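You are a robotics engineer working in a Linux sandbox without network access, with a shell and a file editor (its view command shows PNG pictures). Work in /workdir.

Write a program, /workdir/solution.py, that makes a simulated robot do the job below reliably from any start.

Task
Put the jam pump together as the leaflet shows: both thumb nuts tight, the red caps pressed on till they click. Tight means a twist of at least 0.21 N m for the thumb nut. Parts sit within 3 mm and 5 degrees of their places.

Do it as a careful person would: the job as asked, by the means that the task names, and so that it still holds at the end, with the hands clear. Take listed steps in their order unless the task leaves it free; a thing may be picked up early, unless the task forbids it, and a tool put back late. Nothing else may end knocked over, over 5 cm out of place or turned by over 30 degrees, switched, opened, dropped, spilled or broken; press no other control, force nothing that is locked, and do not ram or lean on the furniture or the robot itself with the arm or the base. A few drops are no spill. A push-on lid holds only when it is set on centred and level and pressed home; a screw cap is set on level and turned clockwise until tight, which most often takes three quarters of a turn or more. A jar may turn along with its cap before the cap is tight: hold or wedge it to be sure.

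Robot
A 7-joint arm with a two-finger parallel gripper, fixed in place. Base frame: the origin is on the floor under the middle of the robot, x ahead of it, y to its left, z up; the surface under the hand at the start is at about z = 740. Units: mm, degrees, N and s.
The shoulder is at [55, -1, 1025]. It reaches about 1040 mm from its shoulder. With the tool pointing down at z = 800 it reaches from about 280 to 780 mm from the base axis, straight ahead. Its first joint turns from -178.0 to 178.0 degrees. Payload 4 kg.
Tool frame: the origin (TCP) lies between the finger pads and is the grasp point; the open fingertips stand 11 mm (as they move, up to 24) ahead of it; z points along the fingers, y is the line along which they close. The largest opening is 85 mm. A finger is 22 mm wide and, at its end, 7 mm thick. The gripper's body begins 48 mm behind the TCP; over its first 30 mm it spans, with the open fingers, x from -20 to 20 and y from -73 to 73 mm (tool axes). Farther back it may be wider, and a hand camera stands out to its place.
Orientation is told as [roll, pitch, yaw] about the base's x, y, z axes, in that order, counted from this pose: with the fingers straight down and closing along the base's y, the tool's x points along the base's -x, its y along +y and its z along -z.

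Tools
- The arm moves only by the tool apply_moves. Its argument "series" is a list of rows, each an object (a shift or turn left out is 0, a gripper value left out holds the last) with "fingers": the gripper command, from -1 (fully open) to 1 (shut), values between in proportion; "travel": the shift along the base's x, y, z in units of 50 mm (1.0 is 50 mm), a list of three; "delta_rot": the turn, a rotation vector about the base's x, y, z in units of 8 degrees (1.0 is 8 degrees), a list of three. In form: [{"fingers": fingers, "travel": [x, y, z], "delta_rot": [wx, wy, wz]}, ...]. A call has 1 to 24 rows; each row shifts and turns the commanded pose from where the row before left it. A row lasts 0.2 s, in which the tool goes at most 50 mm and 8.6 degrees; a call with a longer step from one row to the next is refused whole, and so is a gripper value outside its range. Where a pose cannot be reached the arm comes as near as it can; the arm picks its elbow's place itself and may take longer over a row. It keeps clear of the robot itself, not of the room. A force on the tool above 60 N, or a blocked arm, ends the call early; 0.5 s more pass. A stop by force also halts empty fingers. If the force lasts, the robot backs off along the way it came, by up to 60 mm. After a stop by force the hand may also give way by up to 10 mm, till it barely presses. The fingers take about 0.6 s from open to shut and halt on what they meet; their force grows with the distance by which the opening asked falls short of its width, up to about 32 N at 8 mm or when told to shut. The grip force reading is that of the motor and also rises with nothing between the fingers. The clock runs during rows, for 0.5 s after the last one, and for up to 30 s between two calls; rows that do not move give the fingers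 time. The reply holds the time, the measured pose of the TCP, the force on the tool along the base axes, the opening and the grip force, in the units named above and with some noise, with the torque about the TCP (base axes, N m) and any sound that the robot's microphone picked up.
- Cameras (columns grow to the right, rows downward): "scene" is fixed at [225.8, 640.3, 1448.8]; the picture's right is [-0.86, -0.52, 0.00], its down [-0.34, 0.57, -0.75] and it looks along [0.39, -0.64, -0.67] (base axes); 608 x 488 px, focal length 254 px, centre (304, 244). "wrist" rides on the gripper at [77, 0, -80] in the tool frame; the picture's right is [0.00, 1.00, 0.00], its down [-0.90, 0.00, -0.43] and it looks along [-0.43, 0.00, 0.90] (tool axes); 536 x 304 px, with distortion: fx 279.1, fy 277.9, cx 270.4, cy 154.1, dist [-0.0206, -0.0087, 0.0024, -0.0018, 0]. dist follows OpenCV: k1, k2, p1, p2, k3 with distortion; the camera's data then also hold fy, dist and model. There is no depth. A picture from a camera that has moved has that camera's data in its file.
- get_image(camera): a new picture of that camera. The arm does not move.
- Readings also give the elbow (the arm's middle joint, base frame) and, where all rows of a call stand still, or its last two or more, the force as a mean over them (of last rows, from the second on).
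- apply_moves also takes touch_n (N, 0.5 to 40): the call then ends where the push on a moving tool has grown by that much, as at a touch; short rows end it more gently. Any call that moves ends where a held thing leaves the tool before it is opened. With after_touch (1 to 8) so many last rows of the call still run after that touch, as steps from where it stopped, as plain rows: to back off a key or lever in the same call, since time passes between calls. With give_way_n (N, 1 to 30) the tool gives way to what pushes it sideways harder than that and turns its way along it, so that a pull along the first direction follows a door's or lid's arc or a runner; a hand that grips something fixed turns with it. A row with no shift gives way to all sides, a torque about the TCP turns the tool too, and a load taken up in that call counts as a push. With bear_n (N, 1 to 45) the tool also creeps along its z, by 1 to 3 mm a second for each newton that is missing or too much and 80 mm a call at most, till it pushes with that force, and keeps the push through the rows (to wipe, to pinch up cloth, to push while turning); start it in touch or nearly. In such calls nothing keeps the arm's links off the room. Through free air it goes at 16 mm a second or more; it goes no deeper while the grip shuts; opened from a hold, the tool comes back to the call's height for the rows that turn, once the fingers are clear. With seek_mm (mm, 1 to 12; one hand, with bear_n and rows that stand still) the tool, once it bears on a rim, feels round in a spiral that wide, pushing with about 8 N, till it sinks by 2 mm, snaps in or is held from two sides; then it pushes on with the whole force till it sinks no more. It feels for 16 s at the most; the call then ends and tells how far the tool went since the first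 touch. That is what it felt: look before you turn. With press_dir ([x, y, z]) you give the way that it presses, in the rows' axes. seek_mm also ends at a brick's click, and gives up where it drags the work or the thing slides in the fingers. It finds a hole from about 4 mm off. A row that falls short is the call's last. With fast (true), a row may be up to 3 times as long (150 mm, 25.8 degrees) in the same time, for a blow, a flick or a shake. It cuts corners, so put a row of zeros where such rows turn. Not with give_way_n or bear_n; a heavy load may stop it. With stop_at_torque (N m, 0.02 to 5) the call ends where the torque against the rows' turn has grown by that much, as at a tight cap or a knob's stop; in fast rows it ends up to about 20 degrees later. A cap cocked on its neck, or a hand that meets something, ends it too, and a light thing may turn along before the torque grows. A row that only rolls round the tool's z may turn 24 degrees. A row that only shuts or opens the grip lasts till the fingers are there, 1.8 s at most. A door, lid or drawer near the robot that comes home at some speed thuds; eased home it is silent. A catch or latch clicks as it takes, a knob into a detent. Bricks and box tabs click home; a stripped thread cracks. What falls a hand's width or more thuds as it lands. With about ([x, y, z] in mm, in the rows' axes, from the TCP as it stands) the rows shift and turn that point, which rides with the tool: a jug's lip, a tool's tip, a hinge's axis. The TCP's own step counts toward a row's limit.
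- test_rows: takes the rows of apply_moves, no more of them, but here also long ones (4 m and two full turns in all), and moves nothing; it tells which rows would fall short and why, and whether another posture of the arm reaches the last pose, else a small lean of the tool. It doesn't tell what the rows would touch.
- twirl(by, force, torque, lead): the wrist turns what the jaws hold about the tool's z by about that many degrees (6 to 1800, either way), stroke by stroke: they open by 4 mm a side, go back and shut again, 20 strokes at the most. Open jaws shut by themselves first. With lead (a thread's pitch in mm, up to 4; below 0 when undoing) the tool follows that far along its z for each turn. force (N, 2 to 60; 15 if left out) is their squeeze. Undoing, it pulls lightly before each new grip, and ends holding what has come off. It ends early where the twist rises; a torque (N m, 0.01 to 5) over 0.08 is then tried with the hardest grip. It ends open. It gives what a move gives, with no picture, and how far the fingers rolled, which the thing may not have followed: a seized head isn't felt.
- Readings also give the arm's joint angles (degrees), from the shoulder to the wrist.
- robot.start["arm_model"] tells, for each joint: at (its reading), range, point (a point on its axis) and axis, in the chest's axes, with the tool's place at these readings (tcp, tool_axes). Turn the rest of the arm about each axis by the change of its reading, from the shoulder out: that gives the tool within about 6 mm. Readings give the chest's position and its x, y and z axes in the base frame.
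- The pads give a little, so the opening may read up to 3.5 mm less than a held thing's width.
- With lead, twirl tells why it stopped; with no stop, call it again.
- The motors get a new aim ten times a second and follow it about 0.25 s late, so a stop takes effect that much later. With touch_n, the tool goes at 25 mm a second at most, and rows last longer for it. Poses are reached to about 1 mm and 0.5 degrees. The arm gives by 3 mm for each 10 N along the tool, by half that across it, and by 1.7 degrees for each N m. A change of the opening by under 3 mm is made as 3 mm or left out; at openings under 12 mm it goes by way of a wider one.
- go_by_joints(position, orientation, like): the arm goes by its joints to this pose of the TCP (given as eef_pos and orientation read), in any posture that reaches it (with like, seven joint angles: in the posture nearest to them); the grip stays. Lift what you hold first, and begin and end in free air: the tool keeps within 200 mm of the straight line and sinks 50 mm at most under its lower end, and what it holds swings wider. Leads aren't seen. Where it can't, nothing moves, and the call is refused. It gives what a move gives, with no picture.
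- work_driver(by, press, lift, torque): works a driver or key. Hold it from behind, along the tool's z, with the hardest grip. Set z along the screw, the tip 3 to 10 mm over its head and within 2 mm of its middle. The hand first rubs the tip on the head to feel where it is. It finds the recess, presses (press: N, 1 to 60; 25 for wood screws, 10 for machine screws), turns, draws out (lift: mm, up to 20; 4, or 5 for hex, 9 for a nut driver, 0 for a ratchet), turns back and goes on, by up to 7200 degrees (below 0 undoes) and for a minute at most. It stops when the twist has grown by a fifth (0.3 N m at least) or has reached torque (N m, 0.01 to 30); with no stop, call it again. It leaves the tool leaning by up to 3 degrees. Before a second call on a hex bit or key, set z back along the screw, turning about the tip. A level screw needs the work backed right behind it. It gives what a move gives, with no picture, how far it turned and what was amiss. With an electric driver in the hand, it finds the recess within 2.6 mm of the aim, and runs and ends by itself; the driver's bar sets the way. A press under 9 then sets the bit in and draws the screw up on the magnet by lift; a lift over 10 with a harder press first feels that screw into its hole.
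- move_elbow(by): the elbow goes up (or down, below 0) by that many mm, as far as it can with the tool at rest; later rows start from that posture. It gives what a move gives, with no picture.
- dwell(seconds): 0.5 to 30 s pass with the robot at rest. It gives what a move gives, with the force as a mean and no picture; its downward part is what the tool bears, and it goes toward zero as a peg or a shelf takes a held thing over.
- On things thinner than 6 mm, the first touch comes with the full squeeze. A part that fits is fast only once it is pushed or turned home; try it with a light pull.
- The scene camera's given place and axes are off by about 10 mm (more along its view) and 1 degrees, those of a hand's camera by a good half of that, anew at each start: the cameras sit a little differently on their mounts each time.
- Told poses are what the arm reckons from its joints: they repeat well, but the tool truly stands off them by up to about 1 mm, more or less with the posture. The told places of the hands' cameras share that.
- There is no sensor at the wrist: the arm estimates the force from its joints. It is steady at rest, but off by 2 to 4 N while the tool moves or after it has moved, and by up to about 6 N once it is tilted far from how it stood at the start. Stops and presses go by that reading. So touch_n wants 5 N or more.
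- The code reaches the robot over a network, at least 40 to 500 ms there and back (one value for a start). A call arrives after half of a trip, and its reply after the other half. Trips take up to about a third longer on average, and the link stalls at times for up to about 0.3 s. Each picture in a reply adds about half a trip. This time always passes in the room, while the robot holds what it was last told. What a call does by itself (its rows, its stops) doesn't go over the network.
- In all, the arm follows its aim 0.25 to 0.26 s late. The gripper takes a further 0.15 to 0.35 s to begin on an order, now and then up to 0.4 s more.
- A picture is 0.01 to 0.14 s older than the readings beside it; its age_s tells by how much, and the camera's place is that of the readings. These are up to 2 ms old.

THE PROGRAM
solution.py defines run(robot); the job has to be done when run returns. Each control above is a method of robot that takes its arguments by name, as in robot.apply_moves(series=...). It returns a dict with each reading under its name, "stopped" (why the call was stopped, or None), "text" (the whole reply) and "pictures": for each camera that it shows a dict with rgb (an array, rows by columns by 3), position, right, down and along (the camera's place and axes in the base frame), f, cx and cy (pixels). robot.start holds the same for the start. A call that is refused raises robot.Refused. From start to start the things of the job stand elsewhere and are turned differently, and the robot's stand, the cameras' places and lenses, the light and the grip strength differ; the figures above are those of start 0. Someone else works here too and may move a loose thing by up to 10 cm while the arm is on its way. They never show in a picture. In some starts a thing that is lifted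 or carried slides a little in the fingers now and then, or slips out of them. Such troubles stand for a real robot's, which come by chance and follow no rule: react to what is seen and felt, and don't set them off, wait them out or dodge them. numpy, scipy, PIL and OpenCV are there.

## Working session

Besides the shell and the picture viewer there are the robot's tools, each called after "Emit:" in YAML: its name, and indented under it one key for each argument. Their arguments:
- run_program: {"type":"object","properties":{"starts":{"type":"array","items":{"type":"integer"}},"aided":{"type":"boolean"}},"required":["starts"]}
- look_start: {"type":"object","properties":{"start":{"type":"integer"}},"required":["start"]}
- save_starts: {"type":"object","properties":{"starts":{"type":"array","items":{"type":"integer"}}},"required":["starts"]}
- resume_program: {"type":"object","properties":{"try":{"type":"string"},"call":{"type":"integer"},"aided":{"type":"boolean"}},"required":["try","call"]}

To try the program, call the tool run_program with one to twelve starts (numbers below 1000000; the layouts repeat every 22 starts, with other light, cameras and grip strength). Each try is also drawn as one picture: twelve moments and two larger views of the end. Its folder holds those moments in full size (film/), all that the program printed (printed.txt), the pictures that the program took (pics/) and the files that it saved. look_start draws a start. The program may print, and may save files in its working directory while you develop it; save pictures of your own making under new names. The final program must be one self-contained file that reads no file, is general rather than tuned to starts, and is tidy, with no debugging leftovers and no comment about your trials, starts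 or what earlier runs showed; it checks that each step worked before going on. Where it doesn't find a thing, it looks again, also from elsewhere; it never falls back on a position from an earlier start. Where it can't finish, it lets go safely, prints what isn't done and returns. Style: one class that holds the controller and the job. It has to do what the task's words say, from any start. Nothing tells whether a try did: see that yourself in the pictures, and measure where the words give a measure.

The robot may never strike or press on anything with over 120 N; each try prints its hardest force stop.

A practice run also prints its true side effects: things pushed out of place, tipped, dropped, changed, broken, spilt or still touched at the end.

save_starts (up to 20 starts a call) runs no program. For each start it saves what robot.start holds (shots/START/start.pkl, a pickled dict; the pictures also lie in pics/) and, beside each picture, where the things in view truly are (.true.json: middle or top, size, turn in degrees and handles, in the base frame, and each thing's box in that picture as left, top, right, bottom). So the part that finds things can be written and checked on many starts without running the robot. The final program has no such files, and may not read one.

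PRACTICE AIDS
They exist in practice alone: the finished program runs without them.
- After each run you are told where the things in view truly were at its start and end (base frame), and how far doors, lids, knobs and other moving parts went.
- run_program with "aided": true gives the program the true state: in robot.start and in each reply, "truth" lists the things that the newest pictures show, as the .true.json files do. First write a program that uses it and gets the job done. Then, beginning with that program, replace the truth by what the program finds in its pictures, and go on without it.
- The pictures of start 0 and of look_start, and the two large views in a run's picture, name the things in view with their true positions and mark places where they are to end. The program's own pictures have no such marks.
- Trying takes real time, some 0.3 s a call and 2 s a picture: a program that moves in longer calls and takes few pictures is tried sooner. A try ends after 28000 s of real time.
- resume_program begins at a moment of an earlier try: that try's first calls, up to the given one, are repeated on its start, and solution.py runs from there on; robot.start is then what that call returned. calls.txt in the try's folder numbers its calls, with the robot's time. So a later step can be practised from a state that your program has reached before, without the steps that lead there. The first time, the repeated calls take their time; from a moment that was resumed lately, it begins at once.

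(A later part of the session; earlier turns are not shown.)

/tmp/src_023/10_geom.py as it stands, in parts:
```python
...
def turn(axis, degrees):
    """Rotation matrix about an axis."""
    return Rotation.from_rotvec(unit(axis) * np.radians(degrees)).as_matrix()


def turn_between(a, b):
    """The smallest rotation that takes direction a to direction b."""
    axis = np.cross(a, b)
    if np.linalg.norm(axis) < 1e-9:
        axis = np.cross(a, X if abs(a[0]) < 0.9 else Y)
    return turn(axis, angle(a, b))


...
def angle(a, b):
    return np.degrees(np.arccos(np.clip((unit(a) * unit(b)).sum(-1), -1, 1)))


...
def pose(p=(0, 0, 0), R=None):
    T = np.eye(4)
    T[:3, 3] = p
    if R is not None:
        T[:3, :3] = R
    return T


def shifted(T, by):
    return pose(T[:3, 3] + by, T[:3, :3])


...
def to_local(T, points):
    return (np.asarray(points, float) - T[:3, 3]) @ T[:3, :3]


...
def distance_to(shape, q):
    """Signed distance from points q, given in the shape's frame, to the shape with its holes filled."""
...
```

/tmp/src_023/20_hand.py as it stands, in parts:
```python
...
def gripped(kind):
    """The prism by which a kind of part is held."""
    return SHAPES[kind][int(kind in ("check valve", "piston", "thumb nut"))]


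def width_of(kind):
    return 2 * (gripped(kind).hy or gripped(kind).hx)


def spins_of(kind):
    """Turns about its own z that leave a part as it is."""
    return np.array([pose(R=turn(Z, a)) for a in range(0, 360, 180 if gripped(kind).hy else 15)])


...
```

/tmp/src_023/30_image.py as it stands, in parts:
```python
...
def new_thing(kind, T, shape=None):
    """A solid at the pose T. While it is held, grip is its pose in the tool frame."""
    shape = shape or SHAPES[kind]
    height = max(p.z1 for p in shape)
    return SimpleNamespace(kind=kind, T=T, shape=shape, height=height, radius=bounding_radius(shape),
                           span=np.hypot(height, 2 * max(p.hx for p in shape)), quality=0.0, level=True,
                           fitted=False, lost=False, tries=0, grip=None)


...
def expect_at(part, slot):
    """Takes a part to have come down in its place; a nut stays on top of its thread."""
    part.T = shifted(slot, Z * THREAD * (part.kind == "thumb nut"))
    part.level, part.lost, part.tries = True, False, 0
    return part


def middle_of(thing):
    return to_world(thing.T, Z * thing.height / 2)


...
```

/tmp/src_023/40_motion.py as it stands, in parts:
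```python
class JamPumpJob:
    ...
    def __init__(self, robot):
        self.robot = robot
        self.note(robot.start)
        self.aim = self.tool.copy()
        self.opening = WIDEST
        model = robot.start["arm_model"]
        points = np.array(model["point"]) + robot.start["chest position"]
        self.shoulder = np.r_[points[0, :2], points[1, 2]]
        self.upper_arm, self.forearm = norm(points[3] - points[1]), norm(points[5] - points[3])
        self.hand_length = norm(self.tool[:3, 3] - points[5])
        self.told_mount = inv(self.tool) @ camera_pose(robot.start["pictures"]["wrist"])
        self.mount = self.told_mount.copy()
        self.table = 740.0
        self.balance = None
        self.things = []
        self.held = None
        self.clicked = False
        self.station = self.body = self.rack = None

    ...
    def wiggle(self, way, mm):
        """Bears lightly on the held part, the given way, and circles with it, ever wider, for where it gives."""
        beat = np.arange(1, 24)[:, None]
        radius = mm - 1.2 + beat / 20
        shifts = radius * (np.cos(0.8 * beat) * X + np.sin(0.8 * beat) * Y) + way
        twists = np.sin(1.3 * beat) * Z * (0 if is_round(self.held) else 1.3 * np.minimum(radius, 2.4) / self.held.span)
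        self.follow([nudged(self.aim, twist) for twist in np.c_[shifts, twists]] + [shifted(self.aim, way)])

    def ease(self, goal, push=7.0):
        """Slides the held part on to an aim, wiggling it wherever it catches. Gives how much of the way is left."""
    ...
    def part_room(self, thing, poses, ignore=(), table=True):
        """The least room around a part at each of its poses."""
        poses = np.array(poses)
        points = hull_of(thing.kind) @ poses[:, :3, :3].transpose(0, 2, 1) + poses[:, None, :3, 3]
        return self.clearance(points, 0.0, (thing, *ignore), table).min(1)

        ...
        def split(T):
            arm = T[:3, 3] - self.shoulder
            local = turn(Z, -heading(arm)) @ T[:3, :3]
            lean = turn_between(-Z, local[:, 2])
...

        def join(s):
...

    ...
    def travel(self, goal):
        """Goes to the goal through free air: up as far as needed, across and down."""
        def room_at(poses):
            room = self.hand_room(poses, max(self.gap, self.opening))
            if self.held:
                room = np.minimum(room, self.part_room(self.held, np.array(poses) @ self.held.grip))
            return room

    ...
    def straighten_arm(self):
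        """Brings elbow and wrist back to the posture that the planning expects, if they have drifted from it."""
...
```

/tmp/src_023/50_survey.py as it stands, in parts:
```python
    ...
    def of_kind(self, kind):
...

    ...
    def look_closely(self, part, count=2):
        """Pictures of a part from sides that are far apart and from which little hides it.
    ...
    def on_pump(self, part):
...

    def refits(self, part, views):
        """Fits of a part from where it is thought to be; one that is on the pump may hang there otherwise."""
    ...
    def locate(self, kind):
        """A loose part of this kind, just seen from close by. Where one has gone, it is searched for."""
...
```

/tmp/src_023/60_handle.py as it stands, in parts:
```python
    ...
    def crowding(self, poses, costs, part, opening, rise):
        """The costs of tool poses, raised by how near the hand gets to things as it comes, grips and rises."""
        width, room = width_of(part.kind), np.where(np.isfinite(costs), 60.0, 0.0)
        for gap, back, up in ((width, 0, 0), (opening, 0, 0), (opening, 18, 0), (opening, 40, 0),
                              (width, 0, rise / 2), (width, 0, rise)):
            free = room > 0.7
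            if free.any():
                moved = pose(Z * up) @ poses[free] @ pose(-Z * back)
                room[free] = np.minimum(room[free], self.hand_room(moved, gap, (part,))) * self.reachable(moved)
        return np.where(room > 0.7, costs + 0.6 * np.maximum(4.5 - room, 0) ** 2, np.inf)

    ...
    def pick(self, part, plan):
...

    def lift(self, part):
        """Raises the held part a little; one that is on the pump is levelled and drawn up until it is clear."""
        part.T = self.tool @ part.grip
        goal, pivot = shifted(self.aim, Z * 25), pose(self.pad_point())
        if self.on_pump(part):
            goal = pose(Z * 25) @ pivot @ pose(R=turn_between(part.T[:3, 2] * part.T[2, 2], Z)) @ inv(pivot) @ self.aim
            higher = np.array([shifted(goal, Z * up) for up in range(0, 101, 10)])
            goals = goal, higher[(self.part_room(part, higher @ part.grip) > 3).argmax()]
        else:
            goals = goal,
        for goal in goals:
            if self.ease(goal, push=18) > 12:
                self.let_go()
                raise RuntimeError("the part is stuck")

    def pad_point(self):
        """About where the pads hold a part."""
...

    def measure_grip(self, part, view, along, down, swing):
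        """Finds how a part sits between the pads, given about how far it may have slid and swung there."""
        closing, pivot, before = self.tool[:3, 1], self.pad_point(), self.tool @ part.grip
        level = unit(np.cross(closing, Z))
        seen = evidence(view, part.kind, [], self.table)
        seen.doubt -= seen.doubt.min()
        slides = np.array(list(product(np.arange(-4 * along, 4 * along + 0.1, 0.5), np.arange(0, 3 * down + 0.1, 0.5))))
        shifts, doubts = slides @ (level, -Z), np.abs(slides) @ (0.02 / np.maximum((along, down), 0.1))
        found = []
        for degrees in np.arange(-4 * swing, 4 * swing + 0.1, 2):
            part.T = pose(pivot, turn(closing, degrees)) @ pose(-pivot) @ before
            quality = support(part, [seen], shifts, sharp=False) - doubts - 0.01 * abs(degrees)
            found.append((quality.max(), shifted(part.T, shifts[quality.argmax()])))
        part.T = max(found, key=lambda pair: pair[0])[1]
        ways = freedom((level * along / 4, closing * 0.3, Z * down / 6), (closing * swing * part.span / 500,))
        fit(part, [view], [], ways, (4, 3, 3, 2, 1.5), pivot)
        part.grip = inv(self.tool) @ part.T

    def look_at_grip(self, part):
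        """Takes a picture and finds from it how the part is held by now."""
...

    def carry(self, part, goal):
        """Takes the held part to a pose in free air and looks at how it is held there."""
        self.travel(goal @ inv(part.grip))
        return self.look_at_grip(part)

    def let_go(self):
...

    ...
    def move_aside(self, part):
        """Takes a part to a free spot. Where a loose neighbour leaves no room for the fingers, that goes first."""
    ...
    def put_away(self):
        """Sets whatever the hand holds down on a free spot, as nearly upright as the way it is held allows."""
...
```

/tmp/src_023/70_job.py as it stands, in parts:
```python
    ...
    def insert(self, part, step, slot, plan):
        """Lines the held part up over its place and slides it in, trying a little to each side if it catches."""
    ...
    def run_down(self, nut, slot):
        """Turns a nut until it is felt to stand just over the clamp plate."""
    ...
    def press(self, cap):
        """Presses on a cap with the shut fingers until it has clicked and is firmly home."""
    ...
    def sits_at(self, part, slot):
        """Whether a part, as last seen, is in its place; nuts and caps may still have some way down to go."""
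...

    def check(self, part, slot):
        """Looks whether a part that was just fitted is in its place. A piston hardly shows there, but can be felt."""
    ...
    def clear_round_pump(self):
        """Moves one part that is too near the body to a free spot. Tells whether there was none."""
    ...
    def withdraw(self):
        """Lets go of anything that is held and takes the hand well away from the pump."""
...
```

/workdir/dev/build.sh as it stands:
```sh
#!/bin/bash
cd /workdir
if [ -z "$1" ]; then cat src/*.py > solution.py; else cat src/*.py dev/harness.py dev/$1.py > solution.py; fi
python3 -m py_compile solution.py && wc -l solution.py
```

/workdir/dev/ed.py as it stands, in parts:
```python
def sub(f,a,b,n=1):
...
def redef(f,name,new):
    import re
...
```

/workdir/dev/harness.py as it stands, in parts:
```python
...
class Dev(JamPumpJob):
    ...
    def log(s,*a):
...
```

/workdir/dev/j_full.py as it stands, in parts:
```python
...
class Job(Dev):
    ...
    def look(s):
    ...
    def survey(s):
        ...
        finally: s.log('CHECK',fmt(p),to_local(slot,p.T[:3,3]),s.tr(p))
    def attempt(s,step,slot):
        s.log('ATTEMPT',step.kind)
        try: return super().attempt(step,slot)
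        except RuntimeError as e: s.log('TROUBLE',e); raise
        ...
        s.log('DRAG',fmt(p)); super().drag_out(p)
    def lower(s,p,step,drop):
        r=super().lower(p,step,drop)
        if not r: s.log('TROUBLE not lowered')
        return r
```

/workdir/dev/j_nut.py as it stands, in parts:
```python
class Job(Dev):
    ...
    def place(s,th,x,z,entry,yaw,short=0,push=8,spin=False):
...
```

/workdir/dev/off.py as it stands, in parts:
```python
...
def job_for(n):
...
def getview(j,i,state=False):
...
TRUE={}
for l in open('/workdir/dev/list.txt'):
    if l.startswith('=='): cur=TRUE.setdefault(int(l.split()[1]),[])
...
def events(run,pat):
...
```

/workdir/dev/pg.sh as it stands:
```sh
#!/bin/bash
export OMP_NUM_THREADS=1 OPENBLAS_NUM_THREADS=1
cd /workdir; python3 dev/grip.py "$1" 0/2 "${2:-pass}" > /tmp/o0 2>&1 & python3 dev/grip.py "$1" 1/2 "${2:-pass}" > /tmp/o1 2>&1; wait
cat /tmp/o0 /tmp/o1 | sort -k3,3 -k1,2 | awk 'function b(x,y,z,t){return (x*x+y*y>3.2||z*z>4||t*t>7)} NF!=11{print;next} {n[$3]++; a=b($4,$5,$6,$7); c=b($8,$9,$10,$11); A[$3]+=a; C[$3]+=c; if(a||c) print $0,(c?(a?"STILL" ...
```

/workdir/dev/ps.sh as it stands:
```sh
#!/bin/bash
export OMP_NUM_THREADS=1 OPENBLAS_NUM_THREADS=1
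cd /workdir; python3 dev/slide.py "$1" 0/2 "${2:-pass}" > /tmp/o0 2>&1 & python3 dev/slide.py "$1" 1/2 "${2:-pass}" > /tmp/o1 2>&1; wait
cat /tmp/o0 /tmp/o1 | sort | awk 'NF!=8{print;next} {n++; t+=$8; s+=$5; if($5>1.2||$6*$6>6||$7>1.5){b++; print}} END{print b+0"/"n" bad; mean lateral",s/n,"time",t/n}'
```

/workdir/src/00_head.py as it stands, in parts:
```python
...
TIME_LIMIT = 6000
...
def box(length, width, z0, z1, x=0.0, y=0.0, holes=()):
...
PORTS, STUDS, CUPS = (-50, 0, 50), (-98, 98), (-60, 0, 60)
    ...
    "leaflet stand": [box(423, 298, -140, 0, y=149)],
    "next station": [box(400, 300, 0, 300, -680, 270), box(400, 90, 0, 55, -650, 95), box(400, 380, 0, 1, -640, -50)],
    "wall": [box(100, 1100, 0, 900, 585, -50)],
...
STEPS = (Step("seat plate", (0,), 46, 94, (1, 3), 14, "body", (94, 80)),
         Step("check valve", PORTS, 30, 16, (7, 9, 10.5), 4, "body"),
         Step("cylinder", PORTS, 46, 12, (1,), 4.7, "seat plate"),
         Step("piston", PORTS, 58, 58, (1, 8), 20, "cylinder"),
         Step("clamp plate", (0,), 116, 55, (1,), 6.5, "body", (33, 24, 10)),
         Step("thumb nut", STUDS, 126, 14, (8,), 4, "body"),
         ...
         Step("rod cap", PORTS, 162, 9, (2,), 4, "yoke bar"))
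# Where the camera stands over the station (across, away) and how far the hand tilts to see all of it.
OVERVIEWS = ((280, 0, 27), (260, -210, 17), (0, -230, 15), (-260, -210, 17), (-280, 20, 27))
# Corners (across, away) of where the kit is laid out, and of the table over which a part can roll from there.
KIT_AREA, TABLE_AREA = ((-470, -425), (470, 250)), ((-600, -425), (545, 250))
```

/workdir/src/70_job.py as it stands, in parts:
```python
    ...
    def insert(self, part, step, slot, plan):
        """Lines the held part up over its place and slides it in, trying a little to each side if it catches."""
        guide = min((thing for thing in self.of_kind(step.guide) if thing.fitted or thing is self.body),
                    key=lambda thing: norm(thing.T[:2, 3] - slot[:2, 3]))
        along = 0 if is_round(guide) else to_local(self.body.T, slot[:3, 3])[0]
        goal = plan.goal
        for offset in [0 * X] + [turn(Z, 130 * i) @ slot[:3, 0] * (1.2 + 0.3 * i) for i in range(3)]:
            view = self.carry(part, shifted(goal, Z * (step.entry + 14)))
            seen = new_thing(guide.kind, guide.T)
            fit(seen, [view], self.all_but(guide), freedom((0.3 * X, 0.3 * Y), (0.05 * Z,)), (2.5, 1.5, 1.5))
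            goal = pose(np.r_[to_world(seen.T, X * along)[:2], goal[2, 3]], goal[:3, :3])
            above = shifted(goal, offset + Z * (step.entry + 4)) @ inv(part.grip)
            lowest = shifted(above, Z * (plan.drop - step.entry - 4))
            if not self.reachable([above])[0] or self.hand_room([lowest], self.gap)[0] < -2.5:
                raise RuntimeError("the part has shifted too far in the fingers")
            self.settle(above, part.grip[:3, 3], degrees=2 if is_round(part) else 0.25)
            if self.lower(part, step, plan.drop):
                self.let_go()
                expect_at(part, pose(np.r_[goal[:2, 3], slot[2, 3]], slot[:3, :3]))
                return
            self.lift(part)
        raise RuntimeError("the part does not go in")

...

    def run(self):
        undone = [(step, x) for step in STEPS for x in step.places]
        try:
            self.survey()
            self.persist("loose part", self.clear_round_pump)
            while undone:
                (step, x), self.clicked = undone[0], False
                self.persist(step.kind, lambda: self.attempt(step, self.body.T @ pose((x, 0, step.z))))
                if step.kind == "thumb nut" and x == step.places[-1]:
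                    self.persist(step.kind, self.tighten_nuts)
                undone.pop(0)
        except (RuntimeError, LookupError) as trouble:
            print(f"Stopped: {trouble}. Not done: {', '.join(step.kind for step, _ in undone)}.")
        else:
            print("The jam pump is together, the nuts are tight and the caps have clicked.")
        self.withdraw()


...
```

```bash
cd /workdir && cat > /tmp/e.py <<'EOF'
import sys; sys.path.insert(0,'/workdir/dev')
from ed import *
sub('00_head.py','box(400, 380, 0, 1, -640, -50)','box(320, 380, 0, 1, -680, -50)')
sub('00_head.py','((-470, -425), (470, 250)), ((-600, -425), (545, 250))','((-440, -425), (470, 250)), ((-520, -425), (545, 250))')
sub('30_image.py','''    """A solid at the pose T. While it is held, grip is its pose in the tool frame."""''',
 '''    """A solid at the pose T. While it is held, grip is its pose in the tool frame; fitted is the task it has met."""''')
sub('30_image.py','fitted=False, lost','fitted=None, lost')
sub('30_image.py','''def middle_of(thing):''','''def sag_of(part):
    """The extra room that a long part is given below it, since it may slide far down in the fingers."""
    return max(part.height / 4 - 8, 0)


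def middle_of(thing):''')
sub('00_head.py','''# Where the camera stands''','''TASKS = [(step, x) for step in STEPS for x in step.places]
# Where the camera stands''')
sub('40_motion.py','''            if self.held:
                room = np.minimum(room, self.part_room(self.held, np.array(poses) @ self.held.grip))
''','''            for sag in {0, sag_of(self.held)} if self.held else ():
                room = np.minimum(room, self.part_room(self.held, pose(-Z * sag) @ poses @ self.held.grip))
''')
sub('60_handle.py','''        width, room = width_of(part.kind), np.where(np.isfinite(costs), 60.0, 0.0)
''','''        width, room, rise = width_of(part.kind), np.where(np.isfinite(costs), 60.0, 0.0), rise + sag_of(part)
''')
redef('60_handle.py','lift','''
    def lift(self, part):
        """Raises the held part a little; one that is on the pump is levelled and drawn up until it is clear."""
        part.T = self.tool @ part.grip
        goals, pivot = [shifted(self.aim, Z * (25 + sag_of(part)))], pose(self.pad_point())
        if self.on_pump(part):
            goal = pose(Z * 25) @ pivot @ pose(R=turn_between(part.T[:3, 2] * part.T[2, 2], Z)) @ inv(pivot) @ self.aim
            higher = np.array([shifted(goal, Z * up) for up in range(0, 101, 10)])
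            clear = higher[(self.part_room(part, higher @ part.grip) > 3).argmax()]
            goals = [goal, shifted(clear, Z * sag_of(part))]
        for goal in goals:
            if self.ease(goal, push=18) > 12:
                self.let_go()
                raise RuntimeError("the part is stuck")
''')
sub('60_handle.py','''        slides = np.array(list(product(np.arange(-4 * along, 4 * along + 0.1, 0.5), np.arange(0, 3 * down + 0.1, 0.5))))
        shifts, doubts = slides @ (level, -Z), np.abs(slides) @ (0.02 / np.maximum((along, down), 0.1))
''','''        slides = np.mgrid[-4 * along:4 * along + 0.1:0.5, :3.5 * down + 0.1:0.5].reshape(2, -1).T
        off_pads = distance_to([gripped(part.kind)], to_local(before, pivot - slides @ (level, -Z)))
        slides = slides[off_pads <= max(11, off_pads.min())]
        shifts, doubts = slides @ (level, -Z), np.abs(slides) @ (0.02 / along, 0.05 / max(down, 1) ** 2)
''')
sub('60_handle.py','''        """Takes the held part to a pose in free air and looks at how it is held there."""
        self.travel(goal @ inv(part.grip))''','''        """Takes the held part to a pose in free air, or over it, and looks at how it is held there."""
        self.travel(shifted(goal, Z * sag_of(part)) @ inv(part.grip))''')

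redef('70_job.py','lower','''
    def lower(self, part, step, drop, offset):
        """Slides the held part down from 4 mm over its entry, where it stands off its place by an offset.
        A plate with one end on a ledge tips in the fingers unfelt, so it is wiggled past each and looked at.
        Tells whether the part got deep enough to be let go.
        """
        home = shifted(self.aim, -Z * (step.entry + 4))
        centred = shifted(home, -offset)
        for ledge in step.ledges:
            self.ease(shifted(home, Z * (ledge - 1.5)))
            self.wiggle(-Z, 2.2)
            home = centred
            left = self.ease(shifted(home, Z * (ledge - 6.5)))
            self.look_at_grip(part)
            if left > 4 or abs(angle(part.T[:3, 0], Z) - 90) > 2:
                return False
        return self.ease(shifted(home, Z * drop)) < step.sinks

    def slot_of(self, task):
        step, x = task
        return self.body.T @ pose((x, 0, step.z))

    def offsets(self, step):
        """Where beside its place a part is offered, try by try. The clamp plate has to find the piston rods first."""
        offsets = np.array([0 * X] + [turn(Z, 130 * i) @ self.body.T[:3, 1] * (1.2 + 0.3 * i) for i in range(3)])
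        if step.kind != "clamp plate":
            return offsets
        rods = [(part.T - self.slot_of(part.fitted))[:3, 3] for part in self.of_kind("piston") if part.fitted]
        return 0.7 * offsets + (np.min(rods, 0) + np.max(rods, 0)) * (0.3, 0.3, 0)
''')
sub('70_job.py','''        goal = plan.goal
        for offset in [0 * X] + [turn(Z, 130 * i) @ slot[:3, 0] * (1.2 + 0.3 * i) for i in range(3)]:
''','''        goal, self.jostled = plan.goal, guide if step.kind == "piston" else None
        for offset in self.offsets(step):
''')
sub('70_job.py','self.lower(part, step, plan.drop):','self.lower(part, step, plan.drop, offset):')
sub('40_motion.py','''        self.held = None
        self.clicked = False
''','''        self.held = self.jostled = None
        self.clicked = False
''')
redef('70_job.py','attempt','''
    def review(self, cylinder):
        """Looks whether a cylinder has stayed in its place. If not, it and its piston have to be fitted again."""
        slot = self.slot_of(cylinder.fitted)
        for count in range(3):
            views = self.look_closely(cylinder, count) or [self.look()]
            if any(seen.quality > 0 and self.sits_at(seen, slot) for seen in self.refits(cylinder, views)):
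                return
        for part in [cylinder, *self.of_kind("piston")]:
            if norm(part.T[:2, 3] - slot[:2, 3]) < 8:
                part.fitted = None

    def undone(self):
        return [task for task in TASKS if all(thing.fitted != task for thing in self.things)]

    def attempt(self):
        """Takes the next part one move nearer to its place. Tells whether it is there now."""
        if self.jostled and self.jostled.fitted:
            self.review(self.jostled)
        if self.jostled and not self.jostled.fitted and not self.clear_round_pump():
            return False
        self.jostled, task = None, self.undone()[0]
        step, slot = task[0], self.slot_of(task)
        fallen = [part for part in self.of_kind(step.kind) if part.lost and norm(part.T[:2, 3] - slot[:2, 3]) < 8]
        part = expect_at(fallen[0], slot) if fallen else self.locate(step.kind)
        if not self.sits_at(part, slot):
            plan = self.plan(part, slot @ spins_of(step.kind), step.drops, step.entry)
            if not plan:
                self.move_aside(part)
                return False
            self.pick(part, plan)
            self.insert(part, step, slot, plan)
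        self.check(part, slot)
        if step.kind == "thumb nut":
            self.run_down(part, slot)
        if step.kind == "rod cap":
            self.press(part)
        part.fitted = task
        return True
''')
redef('70_job.py','persist','''
    def persist(self, aim, action):
        """Repeats an action until it tells that it is done."""
        for _ in range(12):
            if self.reply["t"] > TIME_LIMIT:
                break
            try:
                if self.held:
                    self.put_away()
                self.straighten_arm()
                if action():
                    return
            except RuntimeError as trouble:
                print(f"While trying to {aim}: {trouble}.")
        raise RuntimeError(f"it was not possible to {aim}")
''')
redef('70_job.py','run','''
    def run(self):
        try:
            self.survey()
            self.persist("make room round the pump", self.clear_round_pump)
            while self.undone():
                (step, x), self.clicked = self.undone()[0], False
                self.persist(f"fit a {step.kind}", self.attempt)
                if step.kind == "thumb nut" and x == step.places[-1]:
                    self.persist("tighten the nuts", self.tighten_nuts)
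        except (RuntimeError, LookupError) as trouble:
            print(f"Stopped: {trouble}. Not fitted: {', '.join(step.kind for step, _ in self.undone())}.")
        else:
            print("The jam pump is together, the nuts are tight and the caps have clicked.")
        self.withdraw()
''')
sub('/workdir/dev/j_full.py','''    def attempt(s,step,slot):
        s.log('ATTEMPT',step.kind)
        try: return super().attempt(step,slot)''','''    def review(s,c):
        n=s.npic; super().review(c); s.log('REVIEW' if c.fitted else 'TROUBLE REVIEW',s.npic-n)
    def attempt(s):
        s.log('ATTEMPT',s.undone()[0][0].kind)
        try: return super().attempt()''')
sub('/workdir/dev/j_full.py','''    def lower(s,p,step,drop):
        r=super().lower(p,step,drop)''','''    def lower(s,*a):
        r=super().lower(*a)''')
EOF
python3 /tmp/e.py && dev/build.sh j_full && tail -30 src/70_job.py && awk 'length>120{print FILENAME": "FNR}' src/*.py; cat dev/off.py; time dev/ps.sh piston | tail -22
```

```text
1902 solution.py
                print(f"While trying to {aim}: {trouble}.")
        raise RuntimeError(f"it was not possible to {aim}")

    def withdraw(self):
        """Lets go of anything that is held and takes the hand well away from the pump."""
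        try:
            if self.held:
                self.put_away()
            self.travel(self.raised(self.aim, self.table + 330))
        except RuntimeError as trouble:
            print(f"The hand could not withdraw: {trouble}")

    def run(self):
        try:
            self.survey()
            self.persist("make room round the pump", self.clear_round_pump)
            while self.undone():
                (step, x), self.clicked = self.undone()[0], False
                self.persist(f"fit a {step.kind}", self.attempt)
                if step.kind == "thumb nut" and x == step.places[-1]:
                    self.persist("tighten the nuts", self.tighten_nuts)
        except (RuntimeError, LookupError) as trouble:
            print(f"Stopped: {trouble}. Not fitted: {', '.join(step.kind for step, _ in self.undone())}.")
        else:
            print("The jam pump is together, the nuts are tight and the caps have clicked.")
        self.withdraw()


def run(robot):
    JamPumpJob(robot).run()
# offline helpers: load saved pictures into a job without robot
import glob,pickle,sys,time,re
exec(''.join(open(f).read() for f in sorted(glob.glob('/workdir/src/*.py'))))
np.set_printoptions(suppress=True,precision=2,linewidth=200)
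class NoRobot:
    class Refused(Exception): pass
def rundir(n): return glob.glob(f'/workdir/runs/00[89]_start{n}')[0] if isinstance(n,int) else '/workdir/runs/'+n
def job_for(n):
    r=NoRobot(); r.start=pickle.load(open(rundir(n)+'/start.pkl','rb')); j=JamPumpJob(r); j.dir=rundir(n); return j
def getview(j,i,state=False):
    d=pickle.load(open(f'{j.dir}/p{i:03d}.pkl','rb'))
    if state:
        for k,v in d['state'].items(): setattr(j,k,v)
        for t in j.things: t.shape=[Prism(*p) for p in t.shape]; vars(t).update({**vars(new_thing("mat",None)),**vars(t)})
    j.robot.get_image=lambda camera:dict(pictures=dict(wrist=d)); j.note(d['reply']); v=j.look(); v.truth=d['truth']; return v
def overlay(v,things,sc=2,step=3,col=(255,0,255),crop=None):
    im=cv2.resize(np.clip(v.rgb,0,255).astype(np.uint8)[:,:,::-1],None,fx=sc,fy=sc,interpolation=cv2.INTER_CUBIC).copy()
    for th in things:
        P,px,*_=own_edges(v,th,step*norm(v.T[:3,3]-middle_of(th))/280)
        for p in px[in_sight(v,P,v.fingers+[o for o in things if o is not th])]: cv2.circle(im,tuple(int(round(x)) for x in (p+.5)*sc-.5),1 if sc>1.9 else 0,col,-1)
    if crop is not None:
        c=(project(v,crop[0])*sc).astype(int); im=cv2.getRectSubPix(im,(crop[1],crop[1]),(float(c[0]),float(c[1])))
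    return im
def mont(ims,cols,out='/tmp/a.png'):
    ims=list(ims)
    while len(ims)%cols: ims.append(ims[0]*0)
    cv2.imwrite(out,np.vstack([np.hstack(ims[i:i+cols]) for i in range(0,len(ims),cols)]))
def label(im,t): cv2.putText(im,str(t),(3,14),0,0.5,(0,255,255),1); return im
TRUE={}
for l in open('/workdir/dev/list.txt'):
    if l.startswith('=='): cur=TRUE.setdefault(int(l.split()[1]),[])
    else:
        m=re.match(r'\s+([a-z ]+) (\[.*?\]) (\[.*?\]) (\S+) (\S+)',l)
        if m: cur.append((m[1],np.array(eval(m[2])),float(m[4]),float(m[5])))
def kit(n):
    j=job_for(n)
    for k,v in pickle.load(open('/tmp/kit.pkl','rb'))[n].items(): setattr(j,k,v)
    for t in j.things: t.shape=[Prism(*p) for p in t.shape]; vars(t).update({**vars(new_thing("mat",None)),**vars(t)})
    return j,[getview(j,i) for i in range(9)]
TRUE=pickle.load(open('/workdir/dev/true.pkl','rb'))
def others(j,V):
    j.things+=j.search('clamp plate',V,1,list(j.things),to_world([t for t in j.things if t.kind=='rest'][0].T,(0,44,19)),20)[:1]
    j.things+=[new_thing('piston',j.rack.T@pose((x,66,6))) for x in CUPS]
    for kind,cnt in (('yoke bar',1),('check valve',3),('rod cap',3),('thumb nut',2)): j.things+=j.search(kind,V,cnt,list(j.things))[:cnt]
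def full(n):
    j,V=kit(n); j.things=pickle.load(open(f'/tmp/things{n}.pkl','rb'))
    for t in j.things: t.shape=[Prism(*p) for p in t.shape]; vars(t).update({**vars(new_thing("mat",None)),**vars(t)})
    j.body=j.of_kind('body')[0]; return j,V
def fences(j):
    L=j.of_kind('leaflet')
    if L: j.things=[t for t in j.things if t.kind not in('leaflet','next station')]+[new_thing("leaflet stand", L[0].T), new_thing("next station", j.station)]
def events(run,pat):
    for l in open(rundir(run)+'/log.txt'):
        m=re.match(r'\[\d+ \d+s p(\d+)\] '+pat+r'.*?\[(.*?)\]',l)
        if m: yield int(m[1]),np.array(m[2].split(),float),l
019_start28 84 2 0 5.0 -3.1 3.7 0.2
019_start30 91 13 2 2.6 5.5 2.3 0.2
019_start35 70 3 -3 2.6 2.6 2.3 0.2
019_start36 69 21 4 4.3 -4.9 4.1 0.2
020_start36 81 14 4 1.9 2.7 2.0 0.2
020_start59 76 8 2 3.0 4.9 2.8 0.2
020_start62 71 15 1 1.3 2.8 1.4 0.2
022_start100 64 15 4 3.0 5.4 3.4 0.2
022_start102 76 10 3 2.7 6.5 2.6 0.2
022_start102 83 12 4 3.8 9.7 3.8 0.2
022_start107 83 23 -5 3.2 5.6 4.4 0.2
022_start107 90 18 0 2.9 5.6 3.4 0.2
022_start111 76 5 -4 1.1 -2.6 1.1 0.2
023_start117 83 23 4 2.6 4.7 3.5 0.2
023_start120 96 24 0 3.8 1.0 4.3 0.2
023_start121 64 21 -1 1.2 1.5 1.7 0.2
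16/113 bad; mean lateral 0.638053 time 0.2
real	0m13.347s
user	0m24.806s
sys	0m0.918s
```

```bash
cd /workdir && cat > /tmp/t.py <<'EOF'
exec(open('/workdir/dev/off.py').read())
k=int(sys.argv[1])
for run in sorted(r.split('/')[-1] for r in glob.glob('/workdir/runs/02[23]_*'))[k::2]:
    j=job_for(run); out=[]
    for i,c,l in events(run,'CHECK piston'):
        v=getview(j,i-1,True); j.body=j.of_kind('body')[0]
        cyl=min(j.of_kind('cylinder'),key=lambda t:norm(t.T[:2,3]-c[:2]))
        x=min(PORTS,key=lambda x:abs(to_local(j.body.T,cyl.T[:3,3])[0]-x)); slot=j.slot_of((STEPS[2],x))
        q=[s.quality for s in j.refits(cyl,[v]) if j.sits_at(s,slot)]
        out.append(round(max(q),2) if q else None)
    print(run,*out)
EOF
export OMP_NUM_THREADS=1; python3 /tmp/t.py 0 > /tmp/o0 2>&1 & python3 /tmp/t.py 1 > /tmp/o1 2>&1; wait; cat /tmp/o0 /tmp/o1 | sort | tr '\n' ';'; echo; for k in cylinder "check valve" "rod cap" "thumb nut"; do dev/ps.sh "$k" | tail -4; done; dev/pg.sh . | tail -12
```

```text
022_start100 0.26 0.21 0.29;022_start101 0.24 0.24 0.23;022_start102 0.27 0.17 0.27;022_start103 0.21 0.18 0.29;022_start104 0.22 0.22 0.27;022_start105 0.34 0.19 0.28;022_start106 0.31 0.2 0.28;022_start107 0.29 0.21 0.29;022_start108 0.21 0.21 0.27;022_start109 0.32 0.24 0.23;022_start110 0.19 0.2 0.27;022_start111 0.22 0.24 0.34;023_start112 0.2 0.17 0.31;023_start113;023_start114 0.22 0.15 0.26;023_start115 0.19 0.21 0.29;023_start116 0.23 0.18 0.26;023_start117 0.18 0.28 0.27;023_start118 0.28 0.35 0.31;023_start119 0.26 0.21 0.24;023_start120 0.16 -0.25 -0.25 0.29;023_start121 0.16 0.2 0.25;023_start132 0.18 0.21 0.26;023_start133 0.21 0.29 0.35;
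0/132 bad; mean lateral 0.0583333 time 0.1
0/142 bad; mean lateral 0.0633803 time 0.1
0/100 bad; mean lateral 0.147 time 0.1
0/66 bad; mean lateral 0.122727 time 0.1
17_4 26 seat -0.1 0.0 -0.6 -2.9 -0.1 0.1 -0.2 -0.3 fixed
19_36 13 seat -0.1 0.8 4.5 0.3 0.1 0.9 -0.1 0.3 fixed
16_2 103 thumb -0.8 0.1 -1.9 -1.8 -1.1 0.5 -2.5 -1.8 WORSE
18_33 99 thumb 0.6 -0.2 -0.9 0.1 0.2 -1.7 -2.9 0.1 WORSE
19_37 122 thumb 0.7 0.7 -0.4 0.1 1.5 1.4 -2.0 0.1 WORSE
19_40 91 thumb 0.1 2.2 -1.1 -8.9 -0.0 1.7 -1.7 -8.9 STILL
19_40 92 thumb 0.4 2.2 -1.0 -7.8 0.5 2.2 -0.9 -7.8 STILL
19_40 93 thumb -0.2 1.4 -1.1 -5.8 -0.1 1.3 -0.6 -5.8 STILL
18_33 120 yoke -0.0 0.6 -0.2 -6.0 -0.0 0.6 -0.4 -5.7 STILL
18_67 120 yoke -0.4 -0.6 -2.4 -1.8 -0.6 -0.5 -2.4 -1.6 STILL
19_30 154 yoke -0.2 1.2 3.3 -2.9 -0.3 1.3 -1.9 -2.3 fixed
yoke 22/3->2; cylin 140/26->17; check 135/14->9; seat 83/7->1; thumb 32/3->6; pisto 133/26->23; rodc 89/22->26; clamp 51/19->13; 
```

```bash
cd /workdir && rm -rf /tmp/src_024 && cp -r src /tmp/src_024 && dev/pg.sh . "exec(''.join(open(f).read() for f in sorted(glob.glob('/tmp/src_023/*.py'))))" | tail -1; dev/build.sh j_full; python3 -m pyflakes solution.py 2>/dev/null | head
```

```text
yoke 22/3->2; cylin 140/26->17; check 135/14->9; seat 83/7->1; thumb 32/3->6; pisto 133/26->22; rodc 89/22->25; clamp 51/19->13; 
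1902 solution.py
```

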